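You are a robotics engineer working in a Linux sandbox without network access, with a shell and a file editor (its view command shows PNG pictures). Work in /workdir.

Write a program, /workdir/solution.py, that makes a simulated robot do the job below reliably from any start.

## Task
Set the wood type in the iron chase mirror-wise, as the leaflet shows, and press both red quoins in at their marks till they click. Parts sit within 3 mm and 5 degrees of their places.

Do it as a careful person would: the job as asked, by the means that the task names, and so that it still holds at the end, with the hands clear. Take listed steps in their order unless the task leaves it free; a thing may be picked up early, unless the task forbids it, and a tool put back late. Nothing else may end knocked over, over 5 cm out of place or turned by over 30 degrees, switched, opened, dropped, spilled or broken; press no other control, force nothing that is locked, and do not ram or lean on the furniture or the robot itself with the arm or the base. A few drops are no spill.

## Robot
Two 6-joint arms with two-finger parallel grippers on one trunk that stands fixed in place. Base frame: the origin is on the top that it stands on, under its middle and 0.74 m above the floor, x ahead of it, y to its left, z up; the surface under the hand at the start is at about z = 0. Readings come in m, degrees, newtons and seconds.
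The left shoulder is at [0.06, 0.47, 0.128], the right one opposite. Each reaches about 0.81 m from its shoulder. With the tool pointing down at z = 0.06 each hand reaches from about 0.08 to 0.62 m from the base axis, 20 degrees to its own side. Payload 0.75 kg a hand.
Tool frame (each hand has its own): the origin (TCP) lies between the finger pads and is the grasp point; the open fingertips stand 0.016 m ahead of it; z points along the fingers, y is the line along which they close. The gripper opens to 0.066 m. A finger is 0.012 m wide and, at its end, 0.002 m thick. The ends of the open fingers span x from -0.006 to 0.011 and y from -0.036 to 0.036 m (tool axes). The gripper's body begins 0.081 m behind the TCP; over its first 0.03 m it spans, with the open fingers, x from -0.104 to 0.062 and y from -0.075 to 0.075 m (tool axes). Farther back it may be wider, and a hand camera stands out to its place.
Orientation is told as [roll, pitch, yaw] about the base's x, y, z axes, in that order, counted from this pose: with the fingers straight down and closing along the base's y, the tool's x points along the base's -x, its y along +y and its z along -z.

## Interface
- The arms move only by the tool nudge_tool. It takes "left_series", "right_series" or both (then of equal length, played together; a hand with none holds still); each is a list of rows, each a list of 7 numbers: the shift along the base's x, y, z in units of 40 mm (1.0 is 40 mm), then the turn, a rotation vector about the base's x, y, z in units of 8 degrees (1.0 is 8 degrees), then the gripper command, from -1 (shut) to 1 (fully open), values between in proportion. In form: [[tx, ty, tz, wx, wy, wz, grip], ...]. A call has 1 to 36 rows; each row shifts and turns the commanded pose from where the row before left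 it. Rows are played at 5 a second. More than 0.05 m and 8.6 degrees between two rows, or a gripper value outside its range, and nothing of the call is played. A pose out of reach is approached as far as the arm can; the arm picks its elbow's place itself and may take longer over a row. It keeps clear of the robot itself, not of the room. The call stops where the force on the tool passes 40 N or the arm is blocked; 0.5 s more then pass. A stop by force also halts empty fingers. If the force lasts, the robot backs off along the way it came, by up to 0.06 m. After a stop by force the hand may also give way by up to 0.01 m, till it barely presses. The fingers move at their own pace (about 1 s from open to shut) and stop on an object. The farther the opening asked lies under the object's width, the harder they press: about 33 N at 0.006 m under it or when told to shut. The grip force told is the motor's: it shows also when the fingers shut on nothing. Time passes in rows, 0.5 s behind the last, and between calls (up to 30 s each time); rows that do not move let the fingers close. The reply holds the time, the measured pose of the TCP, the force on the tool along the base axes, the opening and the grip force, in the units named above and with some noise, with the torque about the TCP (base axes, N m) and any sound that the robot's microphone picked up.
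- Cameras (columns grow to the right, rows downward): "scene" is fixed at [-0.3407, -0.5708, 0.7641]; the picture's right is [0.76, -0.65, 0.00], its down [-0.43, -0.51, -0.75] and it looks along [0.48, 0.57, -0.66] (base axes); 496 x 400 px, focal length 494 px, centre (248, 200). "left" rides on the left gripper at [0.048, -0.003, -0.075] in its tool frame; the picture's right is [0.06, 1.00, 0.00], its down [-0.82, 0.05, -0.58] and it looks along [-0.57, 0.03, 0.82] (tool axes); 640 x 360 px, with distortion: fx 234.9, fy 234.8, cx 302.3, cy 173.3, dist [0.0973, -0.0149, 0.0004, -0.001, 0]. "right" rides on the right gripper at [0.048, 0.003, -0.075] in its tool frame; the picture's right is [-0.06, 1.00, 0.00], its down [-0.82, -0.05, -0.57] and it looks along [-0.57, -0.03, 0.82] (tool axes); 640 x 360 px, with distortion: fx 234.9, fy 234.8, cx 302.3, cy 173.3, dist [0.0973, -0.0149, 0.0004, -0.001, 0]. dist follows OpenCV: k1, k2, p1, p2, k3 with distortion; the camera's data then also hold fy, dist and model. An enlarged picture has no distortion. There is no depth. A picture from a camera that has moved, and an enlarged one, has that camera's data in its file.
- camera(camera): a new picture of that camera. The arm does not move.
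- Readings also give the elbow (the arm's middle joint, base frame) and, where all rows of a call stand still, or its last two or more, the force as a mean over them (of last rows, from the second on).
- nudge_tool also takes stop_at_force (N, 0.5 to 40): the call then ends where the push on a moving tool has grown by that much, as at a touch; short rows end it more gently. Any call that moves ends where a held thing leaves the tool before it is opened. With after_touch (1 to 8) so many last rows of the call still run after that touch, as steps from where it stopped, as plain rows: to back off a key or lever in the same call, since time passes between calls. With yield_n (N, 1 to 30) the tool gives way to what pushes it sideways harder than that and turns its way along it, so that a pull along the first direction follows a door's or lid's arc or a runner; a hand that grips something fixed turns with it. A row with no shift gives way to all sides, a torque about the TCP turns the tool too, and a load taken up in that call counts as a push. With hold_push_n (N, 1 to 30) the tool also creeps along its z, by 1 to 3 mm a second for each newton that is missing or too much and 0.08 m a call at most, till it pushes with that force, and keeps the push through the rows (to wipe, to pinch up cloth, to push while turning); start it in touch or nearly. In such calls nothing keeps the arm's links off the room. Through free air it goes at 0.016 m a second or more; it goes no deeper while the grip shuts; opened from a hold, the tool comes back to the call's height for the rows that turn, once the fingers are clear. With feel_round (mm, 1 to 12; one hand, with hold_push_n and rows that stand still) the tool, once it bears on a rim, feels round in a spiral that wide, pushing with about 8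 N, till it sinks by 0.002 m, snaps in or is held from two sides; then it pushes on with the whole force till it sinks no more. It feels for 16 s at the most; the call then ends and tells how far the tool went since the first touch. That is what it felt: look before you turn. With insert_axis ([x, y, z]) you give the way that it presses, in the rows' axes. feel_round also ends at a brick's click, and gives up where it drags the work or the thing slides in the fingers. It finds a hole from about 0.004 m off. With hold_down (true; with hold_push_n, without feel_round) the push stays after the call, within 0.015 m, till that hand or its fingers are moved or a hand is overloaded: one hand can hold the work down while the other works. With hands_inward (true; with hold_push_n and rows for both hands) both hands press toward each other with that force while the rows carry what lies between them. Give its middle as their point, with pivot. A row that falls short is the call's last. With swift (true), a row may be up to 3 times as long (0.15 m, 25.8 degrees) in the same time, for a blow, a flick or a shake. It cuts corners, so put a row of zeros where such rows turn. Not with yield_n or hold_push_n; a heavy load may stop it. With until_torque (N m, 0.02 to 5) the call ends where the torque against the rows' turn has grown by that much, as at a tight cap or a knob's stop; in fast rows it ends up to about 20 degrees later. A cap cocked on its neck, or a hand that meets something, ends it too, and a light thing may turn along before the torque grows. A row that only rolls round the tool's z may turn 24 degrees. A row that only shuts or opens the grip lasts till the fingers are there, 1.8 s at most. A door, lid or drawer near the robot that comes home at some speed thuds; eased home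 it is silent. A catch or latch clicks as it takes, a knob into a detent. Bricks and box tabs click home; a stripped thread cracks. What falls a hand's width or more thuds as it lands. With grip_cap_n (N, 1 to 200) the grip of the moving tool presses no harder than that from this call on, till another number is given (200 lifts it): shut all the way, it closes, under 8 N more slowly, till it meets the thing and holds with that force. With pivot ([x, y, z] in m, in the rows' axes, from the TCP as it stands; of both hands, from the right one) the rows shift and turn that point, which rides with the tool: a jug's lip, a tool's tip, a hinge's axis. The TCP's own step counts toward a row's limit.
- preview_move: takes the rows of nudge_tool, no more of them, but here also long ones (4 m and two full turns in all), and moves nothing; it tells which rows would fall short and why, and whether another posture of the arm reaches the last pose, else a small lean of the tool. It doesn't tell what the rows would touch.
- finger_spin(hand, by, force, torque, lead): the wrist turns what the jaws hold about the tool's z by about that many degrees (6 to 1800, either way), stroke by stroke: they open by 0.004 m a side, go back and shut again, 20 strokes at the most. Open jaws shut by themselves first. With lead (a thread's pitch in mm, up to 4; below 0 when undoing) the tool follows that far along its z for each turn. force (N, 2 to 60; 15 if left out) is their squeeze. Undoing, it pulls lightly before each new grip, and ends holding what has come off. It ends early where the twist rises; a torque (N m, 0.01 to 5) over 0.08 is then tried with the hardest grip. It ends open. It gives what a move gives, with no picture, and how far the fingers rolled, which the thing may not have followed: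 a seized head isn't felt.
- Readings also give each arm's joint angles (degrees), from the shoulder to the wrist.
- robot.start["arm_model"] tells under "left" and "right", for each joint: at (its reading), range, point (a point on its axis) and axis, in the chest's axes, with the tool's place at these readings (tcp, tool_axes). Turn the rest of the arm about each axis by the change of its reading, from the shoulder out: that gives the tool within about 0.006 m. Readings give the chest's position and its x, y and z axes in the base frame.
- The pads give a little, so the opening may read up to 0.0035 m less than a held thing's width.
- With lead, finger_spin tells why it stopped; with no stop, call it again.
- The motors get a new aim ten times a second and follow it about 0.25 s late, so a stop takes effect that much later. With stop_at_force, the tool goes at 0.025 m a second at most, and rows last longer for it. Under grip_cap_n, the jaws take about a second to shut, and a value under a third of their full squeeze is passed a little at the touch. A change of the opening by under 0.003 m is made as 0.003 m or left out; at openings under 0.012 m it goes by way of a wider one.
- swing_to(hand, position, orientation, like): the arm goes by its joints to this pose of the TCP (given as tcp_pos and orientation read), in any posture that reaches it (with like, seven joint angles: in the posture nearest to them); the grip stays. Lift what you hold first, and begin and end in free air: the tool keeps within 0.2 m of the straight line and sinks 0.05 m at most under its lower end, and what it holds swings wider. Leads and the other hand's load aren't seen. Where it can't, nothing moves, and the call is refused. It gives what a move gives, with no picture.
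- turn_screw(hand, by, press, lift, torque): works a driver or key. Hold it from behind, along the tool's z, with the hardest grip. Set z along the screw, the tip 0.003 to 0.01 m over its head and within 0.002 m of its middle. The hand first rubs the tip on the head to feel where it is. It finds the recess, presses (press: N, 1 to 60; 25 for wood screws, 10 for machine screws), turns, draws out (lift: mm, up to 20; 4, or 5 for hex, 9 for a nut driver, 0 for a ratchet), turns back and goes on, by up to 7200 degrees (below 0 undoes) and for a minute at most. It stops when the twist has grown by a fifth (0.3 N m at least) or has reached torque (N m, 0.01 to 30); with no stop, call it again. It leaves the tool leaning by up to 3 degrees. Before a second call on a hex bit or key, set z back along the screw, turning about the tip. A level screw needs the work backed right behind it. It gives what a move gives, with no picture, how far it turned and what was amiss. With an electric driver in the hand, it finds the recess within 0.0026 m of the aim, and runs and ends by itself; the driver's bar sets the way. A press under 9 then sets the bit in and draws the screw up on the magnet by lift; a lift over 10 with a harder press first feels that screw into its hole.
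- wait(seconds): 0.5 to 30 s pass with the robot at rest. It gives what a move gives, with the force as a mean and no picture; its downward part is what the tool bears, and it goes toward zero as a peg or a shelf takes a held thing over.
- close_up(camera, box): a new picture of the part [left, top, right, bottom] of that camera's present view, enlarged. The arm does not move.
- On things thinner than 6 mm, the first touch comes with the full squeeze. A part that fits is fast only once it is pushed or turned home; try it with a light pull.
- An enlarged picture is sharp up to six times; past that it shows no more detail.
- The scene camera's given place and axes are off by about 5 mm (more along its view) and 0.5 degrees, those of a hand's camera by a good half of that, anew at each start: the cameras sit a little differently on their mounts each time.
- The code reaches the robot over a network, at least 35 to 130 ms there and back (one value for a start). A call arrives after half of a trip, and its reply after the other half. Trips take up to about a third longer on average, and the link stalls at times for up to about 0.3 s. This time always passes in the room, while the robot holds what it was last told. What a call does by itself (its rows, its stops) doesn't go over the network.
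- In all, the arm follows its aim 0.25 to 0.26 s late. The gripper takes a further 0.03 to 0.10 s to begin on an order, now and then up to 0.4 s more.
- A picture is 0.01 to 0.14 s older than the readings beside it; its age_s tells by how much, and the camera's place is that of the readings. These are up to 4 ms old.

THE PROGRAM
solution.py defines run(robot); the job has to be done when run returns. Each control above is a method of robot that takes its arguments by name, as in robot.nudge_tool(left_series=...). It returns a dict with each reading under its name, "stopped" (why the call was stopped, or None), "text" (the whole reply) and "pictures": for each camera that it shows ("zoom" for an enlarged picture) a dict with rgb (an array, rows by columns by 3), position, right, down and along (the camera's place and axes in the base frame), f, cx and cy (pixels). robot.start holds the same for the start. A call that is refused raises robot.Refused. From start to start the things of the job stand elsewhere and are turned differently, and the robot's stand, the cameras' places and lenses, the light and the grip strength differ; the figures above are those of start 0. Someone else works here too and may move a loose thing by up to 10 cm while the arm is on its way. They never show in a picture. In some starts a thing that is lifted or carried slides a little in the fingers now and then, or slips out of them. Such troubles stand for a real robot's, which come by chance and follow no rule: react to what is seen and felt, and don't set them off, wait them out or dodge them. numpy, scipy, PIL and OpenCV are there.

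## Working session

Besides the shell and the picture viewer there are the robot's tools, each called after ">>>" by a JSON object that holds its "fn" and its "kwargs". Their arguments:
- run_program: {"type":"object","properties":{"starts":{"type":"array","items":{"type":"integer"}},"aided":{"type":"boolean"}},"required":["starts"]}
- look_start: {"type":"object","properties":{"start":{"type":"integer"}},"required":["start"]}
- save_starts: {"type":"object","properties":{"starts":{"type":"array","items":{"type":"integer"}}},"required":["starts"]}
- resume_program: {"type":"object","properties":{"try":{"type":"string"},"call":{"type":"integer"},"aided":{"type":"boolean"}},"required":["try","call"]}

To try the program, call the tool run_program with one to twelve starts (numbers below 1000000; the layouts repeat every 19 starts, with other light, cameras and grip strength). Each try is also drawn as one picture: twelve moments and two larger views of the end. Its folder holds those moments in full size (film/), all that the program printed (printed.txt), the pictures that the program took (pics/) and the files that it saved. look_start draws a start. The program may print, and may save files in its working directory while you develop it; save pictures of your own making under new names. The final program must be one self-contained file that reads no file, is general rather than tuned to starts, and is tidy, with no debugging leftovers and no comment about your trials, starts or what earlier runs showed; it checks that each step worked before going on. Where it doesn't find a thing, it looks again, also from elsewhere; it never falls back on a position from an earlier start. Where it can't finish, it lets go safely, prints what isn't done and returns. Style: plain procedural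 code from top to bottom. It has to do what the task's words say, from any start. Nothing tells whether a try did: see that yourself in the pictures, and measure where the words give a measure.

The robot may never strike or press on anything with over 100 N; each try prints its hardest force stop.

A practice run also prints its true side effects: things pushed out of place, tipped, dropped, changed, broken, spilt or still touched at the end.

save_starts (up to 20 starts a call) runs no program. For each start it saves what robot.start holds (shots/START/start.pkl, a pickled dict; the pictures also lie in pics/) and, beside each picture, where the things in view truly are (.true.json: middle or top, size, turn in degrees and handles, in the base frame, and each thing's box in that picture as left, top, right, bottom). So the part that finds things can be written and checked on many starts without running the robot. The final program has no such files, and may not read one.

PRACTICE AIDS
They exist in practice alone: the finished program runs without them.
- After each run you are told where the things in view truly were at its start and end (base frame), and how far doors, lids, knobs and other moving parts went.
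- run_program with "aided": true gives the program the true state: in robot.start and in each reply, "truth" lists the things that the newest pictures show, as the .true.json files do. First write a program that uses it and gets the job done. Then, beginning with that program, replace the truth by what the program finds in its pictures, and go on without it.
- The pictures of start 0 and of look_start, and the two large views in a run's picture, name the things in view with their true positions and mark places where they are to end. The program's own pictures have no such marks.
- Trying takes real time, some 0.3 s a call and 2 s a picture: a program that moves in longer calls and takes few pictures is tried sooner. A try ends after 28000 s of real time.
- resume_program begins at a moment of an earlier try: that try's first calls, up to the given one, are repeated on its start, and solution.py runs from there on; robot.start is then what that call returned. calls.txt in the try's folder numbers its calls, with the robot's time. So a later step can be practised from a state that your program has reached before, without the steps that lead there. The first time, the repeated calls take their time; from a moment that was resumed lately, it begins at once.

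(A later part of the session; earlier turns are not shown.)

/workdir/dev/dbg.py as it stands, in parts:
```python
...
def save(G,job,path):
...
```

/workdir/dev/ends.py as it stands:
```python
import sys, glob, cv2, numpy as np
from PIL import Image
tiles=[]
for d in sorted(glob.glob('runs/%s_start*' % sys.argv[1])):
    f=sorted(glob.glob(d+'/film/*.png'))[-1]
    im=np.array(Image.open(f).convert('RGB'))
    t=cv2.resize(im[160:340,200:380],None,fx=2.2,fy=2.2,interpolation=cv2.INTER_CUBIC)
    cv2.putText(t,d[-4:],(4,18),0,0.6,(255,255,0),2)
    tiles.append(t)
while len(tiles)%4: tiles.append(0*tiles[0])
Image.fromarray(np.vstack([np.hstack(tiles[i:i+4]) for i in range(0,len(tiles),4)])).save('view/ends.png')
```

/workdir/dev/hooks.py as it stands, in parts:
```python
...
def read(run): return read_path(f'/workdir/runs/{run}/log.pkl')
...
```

```bash
cd /workdir && python3 dev/ends.py 058 && cmp solution.py final_v2.py && echo same; for d in runs/058_*; do echo -n "$d: "; python3 - "$d" <<'E'
import sys,re
t=open(sys.argv[1]+'/calls.txt').read()
print(len(t.splitlines()), {k:len(re.findall(k,t)) for k in ('left the tool','thud','snap','pop','stopped','out of reach')})
E
done; head -c 1200 runs/058_start7001/calls.txt; ls runs/058_start7001
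```

```text
same
runs/058_start7001: 767 {'left the tool': 0, 'thud': 0, 'snap': 0, 'pop': 0, 'stopped': 0, 'out of reach': 0}
runs/058_start7002: 694 {'left the tool': 0, 'thud': 0, 'snap': 0, 'pop': 0, 'stopped': 0, 'out of reach': 0}
runs/058_start7003: 811 {'left the tool': 0, 'thud': 0, 'snap': 0, 'pop': 0, 'stopped': 0, 'out of reach': 0}
runs/058_start7004: 729 {'left the tool': 0, 'thud': 0, 'snap': 0, 'pop': 0, 'stopped': 0, 'out of reach': 0}
runs/058_start7005: 664 {'left the tool': 0, 'thud': 0, 'snap': 0, 'pop': 0, 'stopped': 0, 'out of reach': 0}
runs/058_start7006: 721 {'left the tool': 0, 'thud': 0, 'snap': 0, 'pop': 0, 'stopped': 0, 'out of reach': 0}
runs/058_start7007: 729 {'left the tool': 0, 'thud': 0, 'snap': 0, 'pop': 0, 'stopped': 0, 'out of reach': 0}
runs/058_start7008: 744 {'left the tool': 0, 'thud': 0, 'snap': 0, 'pop': 0, 'stopped': 0, 'out of reach': 0}
runs/058_start7009: 646 {'left the tool': 0, 'thud': 0, 'snap': 0, 'pop': 0, 'stopped': 0, 'out of reach': 0}
runs/058_start7010: 772 {'left the tool': 0, 'thud': 0, 'snap': 0, 'pop': 0, 'stopped': 0, 'out of reach': 0}
runs/058_start7011: 676 {'left the tool': 0, 'thud': 0, 'snap': 0, 'pop': 0, 'stopped': 0, 'out of reach': 0}
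runs/058_start7012: 678 {'left the tool': 0, 'thud': 0, 'snap': 0, 'pop': 0, 'stopped': 0, 'out of reach': 0}
1 3.6 s nudge_tool
2 3.7 s camera
3 7.6 s nudge_tool
4 7.7 s camera
5 11.4 s nudge_tool
6 11.5 s camera
7 13.7 s nudge_tool
8 13.8 s camera
9 19.6 s nudge_tool
10 19.7 s camera
11 23.1 s nudge_tool
12 23.2 s camera
13 25.8 s nudge_tool
14 25.8 s camera
15 28.6 s nudge_tool
16 28.7 s camera
17 36.5 s nudge_tool
18 36.6 s camera
19 38.4 s nudge_tool
20 38.5 s camera
21 43.9 s nudge_tool
22 44.0 s camera
23 49.0 s nudge_tool
24 49.0 s camera
25 51.0 s nudge_tool
26 51.1 s camera
27 52.9 s nudge_tool
28 53.0 s camera
29 59.6 s nudge_tool
30 59.7 s camera
31 63.1 s nudge_tool
32 63.2 s camera
33 68.2 s nudge_tool
34 68.3 s camera
35 72.6 s nudge_tool
36 72.6 s camera
37 76.0 s nudge_tool
38 76.1 s camera
39 80.7 s nudge_tool
40 80.8 s camera
41 84.4 s nudge_tool
42 87.8 s nudge_tool
43 87.9 s camera
44 90.5 s nudge_tool
45 90.5 s camera
46 96.4 s nudge_tool
47 96.4 s camera
48 99.8 s nudge_tool
49 99.9 s camera
50 102.5 s nudge_tool
51 102.6 s camera
52 105.4 s nudge_tool
53 105.5 s camera
54 113.3 s nudge_tool
55 113.4 s camera
56 115.2 s nudge_tool
57 115.3 s camera
58 120.7 s nudge_tool
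59 120.8 s camera
60 125.8 s nudge_tool
61 125.8 s camera
62 127.8 s nudge_tool
63 127.9 s camera
calls.txt
film
film.png
pics
printed.txt
solution.py
```

View /workdir/view/ends.png

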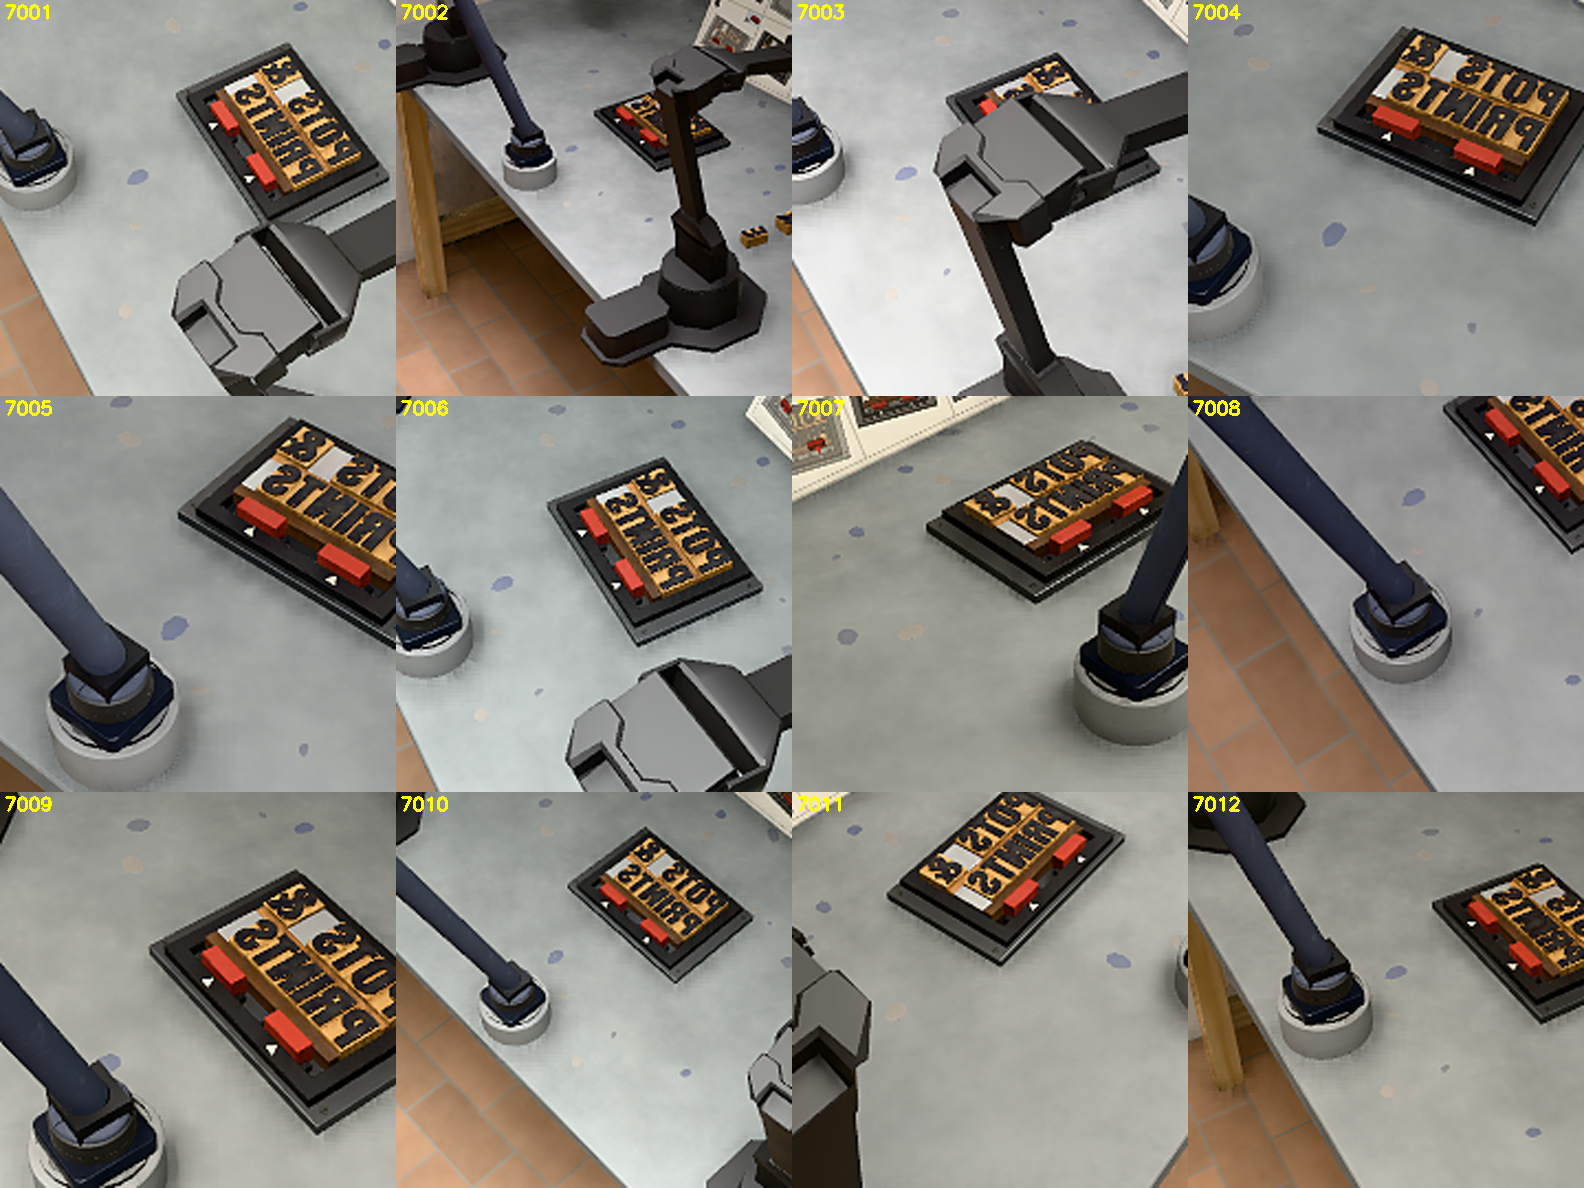

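```bash
cd /workdir && ls runs/058_start7003/pics | grep png | tail -4; ls runs/058_start7003/film; python3 - <<'E'
import glob
from PIL import Image
f=sorted(glob.glob('/workdir/runs/058_start7003/pics/*.png'))[-2:]
ims=[Image.open(x).convert('RGB') for x in f]
W=sum(i.width for i in ims);H=max(i.height for i in ims)
o=Image.new('RGB',(W,H));x=0
for i in ims:o.paste(i,(x,0));x+=i.width
o.save('/workdir/view/a.png')
E
```

```text
848_zoom.png
849_right.png
864_zoom.png
866_zoom.png
00_0s.png
01_43s.png
02_88s.png
03_151s.png
04_222s.png
05_345s.png
06_481s.png
07_659s.png
08_858s.png
09_1061s.png
10_1242s.png
11_1396s.png
```

View /workdir/view/a.png

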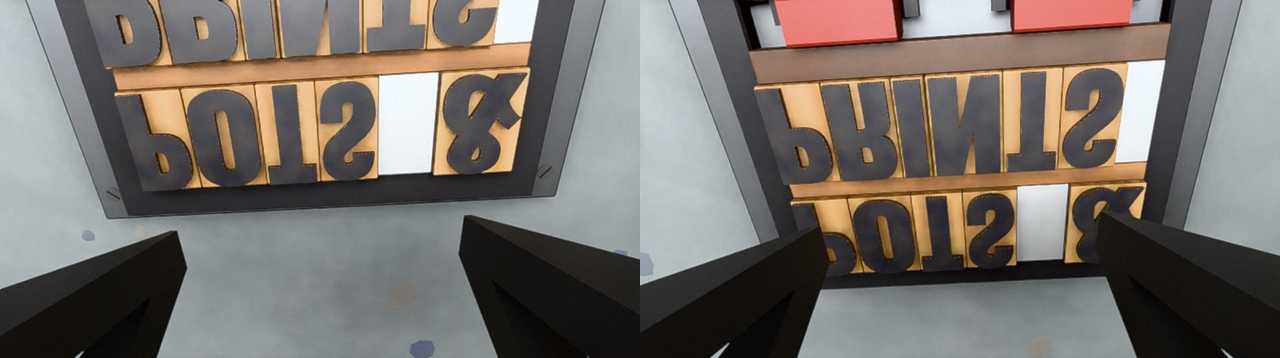

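>>> {"fn": "run_program", "kwargs": {"starts": [7013,7014,7015,7016,7017,7018,7019]}}

```text
start 7013: the program ran to its end; ended at 1312 s after 690 calls; force stops 0; side effects: none; picture: runs/059_start7013/film.png
truly, at the start (base frame, m): letter p block middle [0.448, -0.219, 0.012], turned 69.0 degrees; letter o block middle [0.323, 0.286, 0.012], turned 79.0 degrees; letter t block middle [0.093, -0.188, 0.012], turned -149.0 degrees; letter s block middle [0.175, 0.159, 0.012], turned -116.0 degrees; wide spacer middle [0.449, 0.076, 0.008], turned 168.0 degrees; ampersand block middle [0.479, -0.011, 0.012], turned -33.0 degrees; thin reglet middle [0.365, 0.193, 0.008], turned 39.0 degrees; letter p block middle [0.135, 0.297, 0.012], turned -143.0 degrees; letter r block middle [0.16, -0.331, 0.012], turned 9.0 degrees; letter i block middle [0.239, 0.253, 0.012], turned 145.0 degrees; letter n block middle [0.123, -0.01, 0.012], turned -165.0 degrees; letter t block middle [0.478, 0.175, 0.012], turned -30.0 degrees; letter s block middle [0.317, -0.298, 0.012], turned 150.0 degrees; narrow spacer middle [0.128, 0.097, 0.008], turned 71.0 degrees; thick reglet middle [0.378, -0.316, 0.008], turned -98.0 degrees; wedge quoin middle [0.413, -0.042, 0.008], turned 129.0 degrees
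truly, at the end (base frame, m): letter p block middle [0.325, -0.072, 0.024], turned -90.0 degrees; letter o block middle [0.325, -0.042, 0.024], turned 90.0 degrees; letter t block middle [0.274, 0.031, 0.024], turned -90.0 degrees; letter s block middle [0.325, 0.012, 0.024], turned -90.0 degrees; wide spacer middle [0.325, 0.038, 0.02], turned -90.0 degrees; ampersand block middle [0.325, 0.068, 0.024], turned -90.0 degrees; thin reglet middle [0.3, 0.0, 0.02], turned 90.0 degrees; letter p block middle [0.274, -0.072, 0.024], turned -90.0 degrees; letter r block middle [0.274, -0.043, 0.024], turned -90.0 degrees; letter i block middle [0.274, -0.021, 0.024], turned 90.0 degrees; letter n block middle [0.274, 0.002, 0.024], turned -90.0 degrees; letter t block middle [0.325, -0.014, 0.024], turned -90.0 degrees; letter s block middle [0.274, 0.057, 0.024], turned -90.0 degrees; narrow spacer middle [0.274, 0.078, 0.02], turned 90.0 degrees; thick reglet middle [0.247, 0.0, 0.02], turned -90.0 degrees; wedge quoin middle [0.232, 0.045, 0.023], turned 90.0 degrees
The forme is set, and both quoins have clicked home.

start 7014: the program ran to its end; ended at 923 s after 454 calls; force stops 3, the hardest at 59 N; side effects: none; picture: runs/059_start7014/film.png
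truly, at the start (base frame, m): letter p block middle [0.402, 0.0, 0.012], turned -167.0 degrees; letter o block middle [0.256, -0.187, 0.012], turned 82.0 degrees; letter t block middle [0.029, -0.251, 0.012], turned 1.0 degrees; letter s block middle [0.258, 0.451, 0.012], turned -44.0 degrees; wide spacer middle [0.34, 0.256, 0.008], turned 25.0 degrees; ampersand block middle [0.467, -0.056, 0.012], turned 140.0 degrees; thin reglet middle [0.169, 0.196, 0.008], turned -144.0 degrees; letter p block middle [0.043, 0.31, 0.012], turned -30.0 degrees; letter r block middle [0.526, -0.254, 0.012], turned -118.0 degrees; letter i block middle [0.132, -0.018, 0.012], turned 99.0 degrees; letter n block middle [0.046, -0.161, 0.012], turned -178.0 degrees; letter t block middle [0.345, 0.19, 0.012], turned 0.0 degrees; letter s block middle [0.299, -0.292, 0.012], turned 43.0 degrees; narrow spacer middle [0.397, 0.294, 0.008], turned -141.0 degrees; thick reglet middle [0.383, -0.261, 0.008], turned 84.0 degrees; wedge quoin middle [0.438, 0.173, 0.008], turned 149.0 degrees
truly, at the end (base frame, m): letter p block middle [0.325, -0.072, 0.024], turned -90.0 degrees; letter o block middle [0.325, -0.042, 0.024], turned 90.0 degrees; letter t block middle [0.029, -0.251, 0.012], turned 1.0 degrees; letter s block middle [0.258, 0.451, 0.012], turned -44.0 degrees; wide spacer middle [0.325, 0.037, 0.02], turned -90.0 degrees; ampersand block middle [0.325, 0.068, 0.024], turned -90.0 degrees; thin reglet middle [0.3, 0.0, 0.02], turned 90.0 degrees; letter p block middle [0.043, 0.31, 0.012], turned -30.0 degrees; letter n block middle [0.046, -0.161, 0.012], turned -178.0 degrees; letter t block middle [0.325, -0.014, 0.024], turned -90.0 degrees; letter s block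 middle [0.325, 0.011, 0.024], turned -90.0 degrees; narrow spacer middle [0.381, 0.259, 0.008], turned -160.0 degrees; thick reglet middle [0.383, -0.261, 0.008], turned 84.0 degrees; wedge quoin middle [0.438, 0.173, 0.008], turned 149.0 degrees; wedge quoin middle [0.394, -0.132, 0.008], turned 105.0 degrees; letter k block middle [0.308, -0.384, 0.012], turned -87.0 degrees
Not done: the narrow spacer is not in its place; the letter S is not in its place; the letter T is not in its place; the letter N is not in its place; the letter I is not in its place; the letter R is not in its place; the letter P is not in its place; the thick reglet is not in its place; the quoin is not in its place; the quoin is not in its place; 0 of the 2 quoins clicked home. The last trouble: the jaws have missed the narrow spacer.

start 7015: the program ran to its end; ended at 1291 s after 693 calls; force stops 0; side effects: none; picture: runs/059_start7015/film.png
truly, at the start (base frame, m): letter p block middle [0.118, -0.015, 0.012], turned -54.0 degrees; letter o block middle [0.428, 0.399, 0.012], turned 123.0 degrees; letter t block middle [0.465, -0.147, 0.012], turned 57.0 degrees; letter s block middle [0.065, 0.125, 0.012], turned 108.0 degrees; wide spacer middle [0.46, 0.136, 0.008], turned -43.0 degrees; ampersand block middle [0.238, -0.27, 0.012], turned -114.0 degrees; thin reglet middle [0.281, 0.341, 0.008], turned 180.0 degrees; letter p block middle [0.26, 0.246, 0.012], turned 31.0 degrees; letter r block middle [0.464, -0.281, 0.012], turned -45.0 degrees; letter i block middle [0.392, 0.229, 0.012], turned 163.0 degrees; letter n block middle [0.27, -0.183, 0.012], turned -63.0 degrees; letter t block middle [0.315, 0.392, 0.012], turned -26.0 degrees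; letter s block middle [0.161, -0.091, 0.012], turned 13.0 degrees; narrow spacer middle [0.135, 0.081, 0.008], turned -140.0 degrees; thick reglet middle [0.36, -0.261, 0.008], turned -83.0 degrees; wedge quoin middle [0.411, 0.053, 0.008], turned -64.0 degrees
truly, at the end (base frame, m): letter p block middle [0.325, -0.072, 0.024], turned -90.0 degrees; letter o block middle [0.325, -0.042, 0.024], turned 90.0 degrees; letter t block middle [0.325, -0.014, 0.024], turned -90.0 degrees; letter s block middle [0.274, 0.057, 0.024], turned -90.0 degrees; wide spacer middle [0.325, 0.038, 0.02], turned -90.0 degrees; ampersand block middle [0.325, 0.068, 0.024], turned -90.0 degrees; thin reglet middle [0.3, 0.0, 0.02], turned 90.0 degrees; letter p block middle [0.274, -0.072, 0.024], turned -90.0 degrees; letter r block middle [0.274, -0.043, 0.024], turned -90.0 degrees; letter i block middle [0.274, -0.021, 0.024], turned 90.0 degrees; letter n block middle [0.274, 0.002, 0.024], turned -90.0 degrees; letter t block middle [0.274, 0.031, 0.024], turned -90.0 degrees; letter s block middle [0.325, 0.012, 0.024], turned -90.0 degrees; narrow spacer middle [0.274, 0.078, 0.02], turned 90.0 degrees; thick reglet middle [0.247, 0.0, 0.02], turned -90.0 degrees; wedge quoin middle [0.232, 0.045, 0.023], turned 90.0 degrees
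The forme is set, and both quoins have clicked home.

start 7016: the program ran to its end; ended at 1324 s after 687 calls; force stops 0; side effects: none; picture: runs/059_start7016/film.png
truly, at the start (base frame, m): letter p block middle [0.223, -0.188, 0.012], turned 102.0 degrees; letter o block middle [0.253, 0.351, 0.012], turned 111.0 degrees; letter t block middle [0.369, -0.101, 0.012], turned -67.0 degrees; letter s block middle [0.061, 0.271, 0.012], turned 98.0 degrees; wide spacer middle [0.232, 0.272, 0.008], turned 72.0 degrees; ampersand block middle [0.418, 0.11, 0.012], turned -18.0 degrees; thin reglet middle [0.38, 0.316, 0.008], turned -93.0 degrees; letter p block middle [0.244, 0.536, 0.012], turned 77.0 degrees; letter r block middle [0.124, -0.024, 0.012], turned -13.0 degrees; letter i block middle [0.456, 0.244, 0.012], turned -125.0 degrees; letter n block middle [0.449, -0.059, 0.012], turned 56.0 degrees; letter t block middle [0.148, 0.115, 0.012], turned -70.0 degrees; letter s block middle [0.133, -0.175, 0.012], turned -33.0 degrees; narrow spacer middle [0.334, 0.381, 0.008], turned 20.0 degrees; thick reglet middle [0.458, -0.222, 0.008], turned 44.0 degrees; wedge quoin middle [0.455, 0.175, 0.008], turned -154.0 degrees
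truly, at the end (base frame, m): letter p block middle [0.325, -0.022, 0.024], turned -90.0 degrees; letter o block middle [0.325, 0.008, 0.024], turned -90.0 degrees; letter t block middle [0.325, 0.036, 0.024], turned -90.0 degrees; letter s block middle [0.274, 0.107, 0.024], turned -90.0 degrees; wide spacer middle [0.325, 0.088, 0.02], turned -90.0 degrees; ampersand block middle [0.325, 0.118, 0.024], turned -90.0 degrees; thin reglet middle [0.3, 0.05, 0.02], turned 90.0 degrees; letter p block middle [0.274, -0.022, 0.024], turned -90.0 degrees; letter r block middle [0.274, 0.007, 0.024], turned -90.0 degrees; letter i block middle [0.274, 0.029, 0.024], turned 90.0 degrees; letter n block middle [0.274, 0.052, 0.024], turned -90.0 degrees; letter t block middle [0.274, 0.081, 0.024], turned -90.0 degrees; letter s block middle [0.325, 0.061, 0.024], turned -90.0 degrees; narrow spacer middle [0.274, 0.128, 0.02], turned 90.0 degrees; thick reglet middle [0.247, 0.05, 0.02], turned 90.0 degrees; wedge quoin middle [0.232, 0.005, 0.023], turned 90.0 degrees
The forme is set, and both quoins have clicked home.

start 7017: the program ran to its end; ended at 1326 s after 683 calls; force stops 0; side effects: none; picture: runs/059_start7017/film.png
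truly, at the start (base frame, m): letter p block middle [0.458, -0.266, 0.012], turned -179.0 degrees; letter o block middle [0.176, 0.303, 0.012], turned -3.0 degrees; letter s block middle [0.446, 0.303, 0.012], turned 95.0 degrees; wide spacer middle [0.413, 0.37, 0.008], turned -107.0 degrees; ampersand block middle [0.069, -0.199, 0.012], turned -66.0 degrees; thin reglet middle [0.428, 0.182, 0.008], turned 63.0 degrees; letter p block middle [0.109, -0.092, 0.012], turned 138.0 degrees; letter r block middle [0.451, -0.346, 0.012], turned -142.0 degrees; letter i block middle [0.365, 0.298, 0.012], turned 78.0 degrees; letter n block middle [0.165, -0.266, 0.012], turned 104.0 degrees; letter t block middle [0.096, 0.257, 0.012], turned 26.0 degrees; letter s block middle [0.163, -0.175, 0.012], turned 61.0 degrees; narrow spacer middle [0.319, 0.369, 0.008], turned -131.0 degrees; thick reglet middle [0.338, -0.294, 0.008], turned -76.0 degrees; wedge quoin middle [0.433, -0.048, 0.008], turned -132.0 degrees; wedge quoin middle [0.456, -0.154, 0.008], turned 14.0 degrees
truly, at the end (base frame, m): letter p block middle [0.325, -0.122, 0.024], turned -90.0 degrees; letter o block middle [0.325, -0.092, 0.024], turned -90.0 degrees; letter t block middle [0.325, -0.064, 0.024], turned -90.0 degrees; letter s block middle [0.274, 0.007, 0.024], turned -90.0 degrees; wide spacer middle [0.325, -0.013, 0.02], turned 90.0 degrees; ampersand block middle [0.325, 0.018, 0.024], turned -90.0 degrees; thin reglet middle [0.3, -0.05, 0.02], turned 90.0 degrees; letter p block middle [0.274, -0.122, 0.024], turned -90.0 degrees; letter r block middle [0.274, -0.093, 0.024], turned -90.0 degrees; letter i block middle [0.274, -0.071, 0.024], turned 90.0 degrees; letter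 n block middle [0.274, -0.048, 0.024], turned -90.0 degrees; letter t block middle [0.274, -0.019, 0.024], turned -90.0 degrees; letter s block middle [0.325, -0.039, 0.024], turned -90.0 degrees; narrow spacer middle [0.274, 0.028, 0.02], turned 90.0 degrees; thick reglet middle [0.247, -0.05, 0.02], turned 90.0 degrees; wedge quoin middle [0.232, -0.005, 0.023], turned -90.0 degrees
The forme is set, and both quoins have clicked home.

start 7018: the program ran to its end; ended at 1420 s after 770 calls; force stops 0; side effects: none; picture: runs/059_start7018/film.png
truly, at the start (base frame, m): letter p block middle [0.06, -0.328, 0.012], turned -147.0 degrees; letter o block middle [0.33, 0.422, 0.012], turned 82.0 degrees; letter t block middle [0.085, -0.223, 0.012], turned 150.0 degrees; letter s block middle [0.336, 0.201, 0.012], turned -8.0 degrees; wide spacer middle [0.464, -0.028, 0.008], turned -72.0 degrees; ampersand block middle [0.122, -0.143, 0.012], turned 111.0 degrees; thin reglet middle [0.396, 0.339, 0.008], turned -92.0 degrees; letter p block middle [0.148, 0.372, 0.012], turned 16.0 degrees; letter r block middle [0.48, -0.199, 0.012], turned 143.0 degrees; letter i block middle [0.158, 0.014, 0.012], turned 3.0 degrees; letter n block middle [0.362, -0.237, 0.012], turned -4.0 degrees; letter t block middle [0.445, 0.237, 0.012], turned 148.0 degrees; letter s block middle [0.258, -0.256, 0.012], turned 171.0 degrees; narrow spacer middle [0.241, 0.247, 0.008], turned -70.0 degrees; thick reglet middle [0.36, -0.318, 0.008], turned -3.0 degrees; wedge quoin middle [0.494, 0.097, 0.008], turned 75.0 degrees
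truly, at the end (base frame, m): letter p block middle [0.325, -0.072, 0.024], turned -90.0 degrees; letter o block middle [0.325, -0.042, 0.024], turned -90.0 degrees; letter t block middle [0.274, 0.031, 0.024], turned -90.0 degrees; letter s block middle [0.325, 0.011, 0.024], turned -90.0 degrees; wide spacer middle [0.325, 0.037, 0.02], turned -90.0 degrees; ampersand block middle [0.325, 0.068, 0.024], turned -90.0 degrees; thin reglet middle [0.3, 0.0, 0.02], turned -90.0 degrees; letter p block middle [0.274, -0.072, 0.024], turned -90.0 degrees; letter r block middle [0.274, -0.043, 0.024], turned -90.0 degrees; letter i block middle [0.274, -0.022, 0.024], turned 90.0 degrees; letter n block middle [0.274, 0.002, 0.024], turned -90.0 degrees; letter t block middle [0.325, -0.014, 0.024], turned -90.0 degrees; letter s block middle [0.274, 0.057, 0.024], turned -90.0 degrees; narrow spacer middle [0.274, 0.078, 0.02], turned -90.0 degrees; thick reglet middle [0.247, 0.0, 0.02], turned 90.0 degrees; wedge quoin middle [0.232, -0.045, 0.023], turned 90.0 degrees
The forme is set, and both quoins have clicked home.

start 7019: the program ran to its end; ended at 1287 s after 683 calls; force stops 0; side effects: none; picture: runs/059_start7019/film.png
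truly, at the start (base frame, m): letter p block middle [0.268, -0.215, 0.012], turned 152.0 degrees; letter o block middle [0.328, 0.3, 0.012], turned 130.0 degrees; letter t block middle [0.384, -0.184, 0.012], turned -60.0 degrees; letter s block middle [0.158, 0.315, 0.012], turned -119.0 degrees; wide spacer middle [0.032, 0.276, 0.008], turned -137.0 degrees; ampersand block middle [0.111, -0.129, 0.012], turned 51.0 degrees; thin reglet middle [0.185, 0.215, 0.008], turned -17.0 degrees; letter p block middle [0.458, 0.117, 0.012], turned -16.0 degrees; letter r block middle [0.106, -0.223, 0.012], turned -137.0 degrees; letter i block middle [0.317, 0.202, 0.012], turned -82.0 degrees; letter n block middle [0.46, -0.22, 0.012], turned -104.0 degrees; letter t block middle [0.22, 0.382, 0.012], turned -86.0 degrees; letter s block middle [0.388, -0.276, 0.012], turned 159.0 degrees; narrow spacer middle [0.392, 0.19, 0.008], turned -87.0 degrees; thick reglet middle [0.473, -0.013, 0.008], turned 95.0 degrees; wedge quoin middle [0.393, 0.116, 0.008], turned -86.0 degrees
truly, at the end (base frame, m): letter p block middle [0.325, -0.072, 0.024], turned -90.0 degrees; letter o block middle [0.325, -0.043, 0.024], turned -90.0 degrees; letter t block middle [0.325, -0.014, 0.024], turned -90.0 degrees; letter s block middle [0.274, 0.057, 0.024], turned -90.0 degrees; wide spacer middle [0.325, 0.037, 0.02], turned 90.0 degrees; ampersand block middle [0.325, 0.068, 0.024], turned -90.0 degrees; thin reglet middle [0.3, 0.0, 0.02], turned 90.0 degrees; letter p block middle [0.274, -0.072, 0.024], turned -90.0 degrees; letter r block middle [0.274, -0.043, 0.024], turned -90.0 degrees; letter i block middle [0.274, -0.021, 0.024], turned 90.0 degrees; letter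 n block middle [0.274, 0.002, 0.024], turned -90.0 degrees; letter t block middle [0.274, 0.031, 0.024], turned -90.0 degrees; letter s block middle [0.325, 0.011, 0.024], turned -90.0 degrees; narrow spacer middle [0.274, 0.078, 0.02], turned -90.0 degrees; thick reglet middle [0.247, 0.0, 0.02], turned -90.0 degrees; wedge quoin middle [0.232, 0.045, 0.023], turned -90.0 degrees
The forme is set, and both quoins have clicked home.
```

```bash
cd /workdir && sed -n '300,454p' runs/059_start7014/calls.txt | awk '{printf "%s:%s:%s ", $1,$2,substr($4,1,3)} END{print ""}'; ls runs/059_start7014/pics | grep png | tail -75 | tr '\n' ' '; cat runs/059_start7014/printed.txt; cat dev/pic.py; cat dev/t4.py
```

```text
300:595.3:nud 301:597.9:nud 302:599.9:nud 303:602.0:nud 304:607.0:nud 305:612.0:nud 306:612.0:clo 307:618.0:nud 308:620.8:nud 309:620.9:cam 310:621.2:clo 311:623.1:nud 312:623.2:clo 313:625.0:nud 314:626.6:nud 315:628.8:nud 316:628.9:clo 317:631.3:nud 318:632.9:nud 319:634.5:nud 320:637.8:nud 321:639.4:nud 322:639.5:cam 323:644.5:nud 324:644.5:cam 325:652.3:nud 326:653.7:nud 327:653.8:cam 328:658.8:nud 329:658.8:cam 330:662.6:nud 331:662.7:cam 332:668.6:nud 333:668.6:cam 334:678.3:nud 335:678.3:cam 336:678.5:clo 337:681.0:nud 338:681.0:cam 339:681.2:clo 340:683.0:nud 341:683.0:clo 342:685.0:nud 343:686.0:nud 344:687.3:nud 345:688.6:nud 346:689.8:nud 347:692.2:nud 348:698.4:nud 349:698.5:cam 350:703.5:nud 351:703.5:cam 352:711.3:nud 353:712.7:nud 354:712.8:cam 355:717.8:nud 356:717.8:cam 357:721.6:nud 358:721.7:cam 359:727.5:nud 360:727.5:cam 361:743.5:nud 362:743.6:cam 363:744.3:clo 364:747.0:nud 365:747.1:cam 366:752.3:nud 367:752.3:cam 368:760.2:nud 369:761.6:nud 370:761.7:cam 371:766.7:nud 372:766.7:cam 373:770.5:nud 374:770.6:cam 375:776.4:nud 376:776.5:cam 377:786.7:nud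 378:786.8:cam 379:787.5:clo 380:790.2:nud 381:790.3:cam 382:795.4:nud 383:795.5:cam 384:803.3:nud 385:804.7:nud 386:804.7:cam 387:809.7:nud 388:809.8:cam 389:813.6:nud 390:813.6:cam 391:819.4:nud 392:819.5:cam 393:827.2:nud 394:827.2:cam 395:828.3:clo 396:830.2:nud 397:830.3:clo 398:832.3:nud 399:833.8:nud 400:835.2:nud 401:837.8:nud 402:839.6:nud 403:839.6:cam 404:840.4:clo 405:842.2:nud 406:842.2:clo 407:844.2:nud 408:845.6:nud 409:848.2:nud 410:850.0:nud 411:850.0:cam 412:850.9:clo 413:852.9:nud 414:853.0:clo 415:855.0:nud 416:856.6:nud 417:859.1:nud 418:861.3:nud 419:861.4:cam 420:862.3:clo 421:864.3:nud 422:864.4:clo 423:866.4:nud 424:868.0:nud 425:870.5:nud 426:878.4:nud 427:879.7:nud 428:879.8:cam 429:880.0:clo 430:882.1:nud 431:882.2:clo 432:884.2:nud 433:885.8:nud 434:885.8:cam 435:886.1:clo 436:888.1:nud 437:888.2:clo 438:890.2:nud 439:891.7:nud 440:894.3:nud 441:895.9:nud 442:895.9:cam 443:896.2:clo 444:898.0:nud 445:898.1:clo 446:900.1:nud 447:901.6:nud 448:904.2:nud 449:908.6:nud 450:913.6:nud 451:913.7:clo 452:919.6:nud 453:921.1:nud 454:922.7:nud 
284_zoom.png 286_zoom.png 292_zoom.png 297_zoom.png 298_right.png 310_right.png 311_zoom.png 314_left.png 315_zoom.png 317_left.png 321_left.png 324_left.png 325_left.png 336_zoom.png 338_left.png 349_zoom.png 353_left.png 354_zoom.png 356_zoom.png 360_zoom.png 366_left.png 368_left.png 372_left.png 374_left.png 376_left.png 378_left.png 380_left.png 381_zoom.png 383_left.png 384_zoom.png 386_zoom.png 395_left.png 397_left.png 400_left.png 402_left.png 404_left.png 407_left.png 409_left.png 410_zoom.png 412_left.png 414_left.png 417_left.png 420_left.png 422_left.png 424_left.png 426_left.png 427_zoom.png 429_left.png 431_left.png 434_left.png 437_left.png 439_left.png 441_left.png 443_left.png 444_zoom.png 446_zoom.png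 452_left.png 453_zoom.png 455_zoom.png 460_left.png 461_zoom.png 464_zoom.png 469_left.png 470_zoom.png 472_zoom.png 478_left.png 479_zoom.png 481_zoom.png 484_left.png 485_zoom.png 487_zoom.png 492_left.png 493_zoom.png 496_zoom.png 502_zoom.png Not done: the narrow spacer is not in its place; the letter S is not in its place; the letter T is not in its place; the letter N is not in its place; the letter I is not in its place; the letter R is not in its place; the letter P is not in its place; the thick reglet is not in its place; the quoin is not in its place; the quoin is not in its place; 0 of the 2 quoins clicked home. The last trouble: the jaws have missed the narrow spacer.
import sys;sys.path.insert(0,'/workdir/dev');import hooks,numpy as np
ims=[];labs=[]
for a in sys.argv[1:]:
    if '_' in a: L=hooks.read(a);continue
    n=int(a)
    while not L[n][2].get('pictures'): n+=1
    ims.append(((list(hooks.unpack(L[n][2])['pictures'].values())[0]['rgb']/255)**.75*255).astype(np.uint8));labs.append(n)
hooks.montage(ims,n=min(3,len(ims)),size=(560,315),labels=labs)


import sys; sys.path.insert(0,'/workdir/dev')
import hooks, dbg
dbg.attach(globals())
```

View /workdir/runs/059_start7014/film.png

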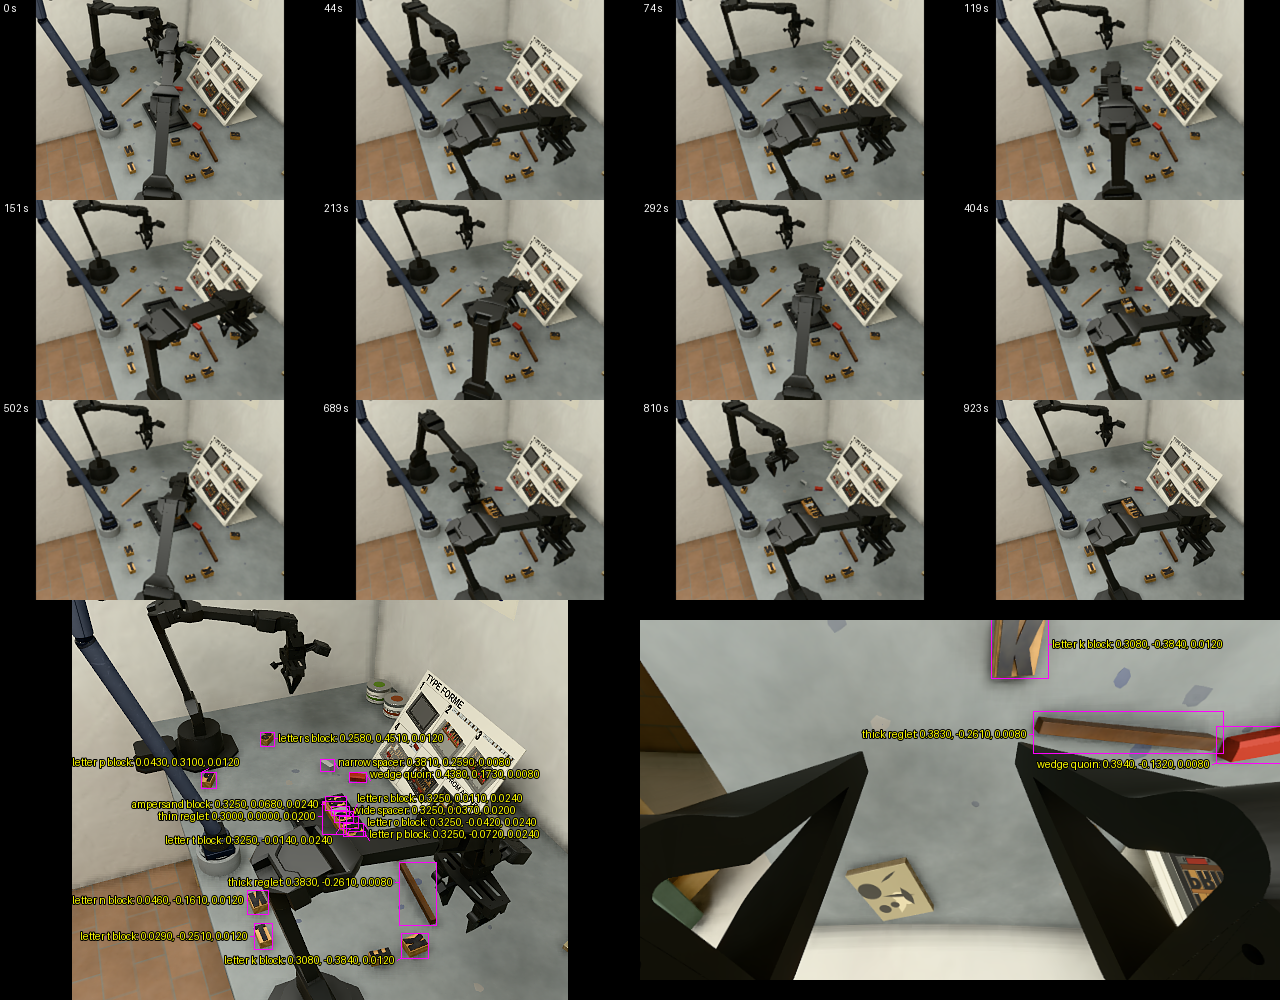

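```bash
cd /workdir && cat > dev/mont.py <<'E'
import sys,glob
from PIL import Image,ImageDraw
run=sys.argv[1];fs=[glob.glob(f'/workdir/runs/{run}/pics/{int(n):03d}_*.png')[0] for n in sys.argv[2:]]
w,h=480,270;n=4
o=Image.new('RGB',(n*w,h*((len(fs)+n-1)//n)))
for k,f in enumerate(fs):
    im=Image.open(f).convert('RGB').resize((w,h));ImageDraw.Draw(im).text((4,4),f.split('/')[-1],fill='yellow');o.paste(im,(k%n*w,k//n*h))
o.save('/workdir/view/a.png')
E
python3 dev/mont.py 059_start7014 353 354 356 360 366 380 381 383 384 386 409 410 426 427 443 444 446 452 453 455; cat dev/dbg.py; cat dev/hooks.py
```

```text
"""Development logging: wraps run() and gives note/trace/tell."""
import hooks,numpy as np,cv2,types,pickle,time,os,traceback,builtins
def save(G,job,path):
    class P(pickle.Pickler):
        def persistent_id(s,o):
            if isinstance(o,(hooks.Recorder,hooks.Replay)): return 'robot'
            if isinstance(o,Exception): return 'view'
            if isinstance(o,types.SimpleNamespace):
                if hasattr(o,'turns'): return o.name
                if hasattr(o,'tones') or hasattr(o,'hit'): return 'view'
    job.n=job.arms[0].robot.n
    with open(path,'wb') as f: P(f).dump((job,[(a.lens.focal,a.lens.centre,a.lens.dist) for a in job.arms]))
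def restore(G,path,robot):
    kinds={k.name:k for k in G['KINDS']}
    class U(pickle.Unpickler):
        def persistent_load(s,i): return robot if i=='robot' else None if i=='view' else kinds[i]
    job,lenses=U(open(path,'rb')).load();job.views=[]
    for a,(f,c,d) in zip(job.arms,lenses): a.lens=types.SimpleNamespace(focal=f,centre=c,dist=d,rgb=np.zeros((360,640,3),np.uint8))
    for a in job.arms: a.setbacks=getattr(a,'setbacks',0)
    return job
def attach(G,replay=None,resume=None):
    S=types.SimpleNamespace(**G);DEG=G['DEG'];st=types.SimpleNamespace(robot=None,t0=time.time(),f=None,job=None,im=None,key=None)
    def log(*a):
        print('[%d]'%st.robot.n,*a,file=st.f or None,flush=True)
    def six(T): return ' '.join('%.1f'%v for v in G['untwist'](T)/(1,1,1,DEG,DEG,DEG))
    def note(what,part,found,view,extra=None):
        s='%s %s share %.2f n %d strain %.1f'%(what,found.kind.name if hasattr(found,'kind') else '',found.share,len(found.marks),found.strain)
        if hasattr(found,'lead'): s+=' lead %.0f'%found.lead
        if what=='grip': s+=' | moved '+six(G['inv'](view.hand)@found.pose@view.arm.load.grip)+' | grip '+six(G['inv'](found.pose)@view.hand)+' w %.1f'%view.arm.width
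        elif what=='chase': s+=' | '+six(G['inv'](st.job.chase)@found.pose)
        elif extra is not None: s+=' | '+six(extra)
        else: s+=' | '+six(found.pose)
        log('   ',s)
        if st.f:
            os.makedirs('fit',exist_ok=True)
            key=(st.robot.n,id(view));st.im=hooks.draw(S,view,found,im=st.im if st.key==key else None,k=1280/view.rgb.shape[1]*0.625,mask=False);st.key=key
            cv2.imwrite('fit/%04d_%s.jpg'%(st.robot.n,what),st.im[:,:,::-1])
            job=st.job
            others=G['in_the_way'](job,part) if what in('identify','second','place') else G['solids_of'](job.parts) if what=='chase' else []
            pickle.dump(dict(what=what,n=st.robot.n,kind=found.kind.name if hasattr(found,'kind') else '',pose=found.pose,share=found.share,camera=view.camera,hand=view.hand,mount=view.arm.mount,width=view.arm.width,others=others,arm=view.arm.name),st.cases);st.cases.flush()
    def trace(what,T,arm=None):
        r=st.robot.last;log('   ',what,six(T),*([r.get(arm.name+'_wrist_force'),[l for l in r['text'].split('\n') if 'click' in l or 'sound' in l or 'hear' in l]] if arm else []))
    def tell(part,step):
        log(part.kind.name,six(part.pose),step.arm.name,'cost %.1f'%step.cost,'grip',six(step.grip),'' if step.rest is None else 'via '+six(step.rest.pose),'t %.0f'%(time.time()-st.t0))
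    def pr(*a):
        builtins.print('[%d]'%st.robot.n,*a)
        if st.f: log('!!',*a)
    G.update(job_chase=lambda arm: st.job.chase,note=note,trace=trace,tell=tell,print=pr)
    def tinit(s,*a): Exception.__init__(s,*a);pr('Trouble:',*a)
    G['Trouble'].__init__=tinit
    gb=G['get_bearings']
    def get_bearings(job,aside):
        st.job=job;gb(job,aside)
        if st.f: pickle.dump(dict(chase=job.chase,leaflet=job.leaflet,arms={a.name:(a.mount,a.offset) for a in job.arms},parts=[(p.kind.name,p.pose) for p in job.parts],n=st.robot.n),open('bearings.pkl','wb'))
        log('chase',six(job.chase),[np.round(a.offset/DEG,1) for a in job.arms],len(job.sightings))
        log([(p.kind.name.replace('letter ',''),*np.round(p.pose[:2,3]).astype(int).tolist()) for p in job.parts])
    G['get_bearings']=get_bearings
    ns=G['next_step']
    def next_step(job):
        st.job=job
        if st.f:
            os.makedirs('jobs',exist_ok=True);save(G,job,'jobs/%04d.pkl'%st.robot.n)
        return ns(job)
    G['next_step']=next_step
    run0=G['run']
    def run(robot):
        if replay: st.robot=robot
        else: st.robot=hooks.Recorder(robot);st.f=open('dbg.txt','w');st.cases=open('cases.pkl','wb')
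        try:
            if resume:
                job=st.job=restore(G,resume(robot),st.robot);st.robot.n=job.n
                (G.get('after_resume') or G['set_forme'])(job)
            else: run0(st.robot)
            for stage in st.job.stages:
                log('END',' | '.join('%s %s'%(s.kind.name.replace('letter ',''),'-' if s.part is None else ' '.join('%.1f'%v for v in (G['untwist'](G['inv'](s.home)@G['place_of'](st.job,s.part))/(1,1,1,DEG,DEG,DEG))[[1,0,2,5]])) for s in stage.slots))
        except hooks.End as e: pr('cut off',e)
        except Exception:
            traceback.print_exc();log(traceback.format_exc())
    G['run']=run
    return st
import pickle, numpy as np, cv2, time
np.set_printoptions(precision=2,suppress=True,linewidth=200)
def pack(r):
    d=dict(r)
    d['pictures']={c:{a:(cv2.imencode('.png',b)[1] if a=='rgb' else b) for a,b in p.items()} for c,p in r.get('pictures',{}).items()}
    return d
def unpack(r):
    d=dict(r)
    d['pictures']={c:{a:(cv2.imdecode(b,1) if a=='rgb' else b) for a,b in p.items()} for c,p in r.get('pictures',{}).items()}
    return d
LIMIT=[1400,9000]
class Recorder:
    def __init__(s,robot):
        s.robot=robot;s.start=robot.start;s.Refused=robot.Refused;s.f=open('log.pkl','wb');s.n=0;s.last=robot.start;s.t0=time.time()
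        pickle.dump(('start',{},pack(robot.start)),s.f)
    def __getattr__(s,name):
        if name.startswith('__'): raise AttributeError(name)
        def call(**k):
            if s.n>LIMIT[0] or time.time()-s.t0>LIMIT[1]: raise End('limit')
            r=getattr(s.robot,name)(**k);s.n+=1;s.last=r;pickle.dump((name,k,pack(r)),s.f);s.f.flush();return r
        return call
def read(run): return read_path(f'/workdir/runs/{run}/log.pkl')
def read_path(p):
    out=[]
    with open(p,'rb') as f:
        while True:
            try: out.append(pickle.load(f))
            except Exception: return out
class End(BaseException): pass
class Replay:
    class Refused(Exception): pass
    def __init__(s,run,strict=False):
        s.L=read(run);s.n=0;s.start=s.last=unpack(s.L[0][2]);s.strict=strict
    def __getattr__(s,name):
        if name.startswith('__'): raise AttributeError(name)
        def call(**k):
            s.n+=1
            if s.n>=len(s.L): raise End('log over')
            if s.L[s.n][0]!=name: raise End(f'diverged at {s.n}: {name} / {s.L[s.n][0]}')
            s.last=unpack(s.L[s.n][2]);return s.last
        return call
def montage(ims,path='/workdir/view/a.png',n=3,size=(640,360),labels=None):
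    ims=[cv2.resize(i,size,interpolation=cv2.INTER_AREA) if size else i.copy() for i in ims]
    for k,i in enumerate(ims): cv2.putText(i,str(labels[k] if labels else k),(4,16),0,0.5,(0,255,0),1,cv2.LINE_AA)
    while len(ims)%n: ims.append(ims[0]*0)
    cv2.imwrite(path,np.vstack([np.hstack(ims[i:i+n]) for i in range(0,len(ims),n)])[:,:,::-1])
def draw(S,view,found,im=None,k=1,mask=True):
    if im is None:
        im=((view.rgb/255.)**0.7*255).astype(np.uint8)
        if mask:
            cs,_=cv2.findContours(view.covered.astype(np.uint8),cv2.RETR_LIST,cv2.CHAIN_APPROX_NONE);cv2.drawContours(im,cs,-1,(0,120,255),1)
        im=cv2.resize(im,None,fx=k,fy=k,interpolation=cv2.INTER_CUBIC)
    if found is None or not len(found.marks): return im
    uv=S.project(view,S.apply(S.inv(view.camera)@found.pose,found.marks[:,0]))
    for i,p in enumerate(uv):
        c=(0,255,255) if not hasattr(found,'hit') else (0,255,0) if found.hit[i]>0.4 else (255,0,0)
        cv2.circle(im,tuple(np.round(((p+.5)*k-.5)*8).astype(int).tolist()),7,c,-1,cv2.LINE_AA,3)
    return im
```

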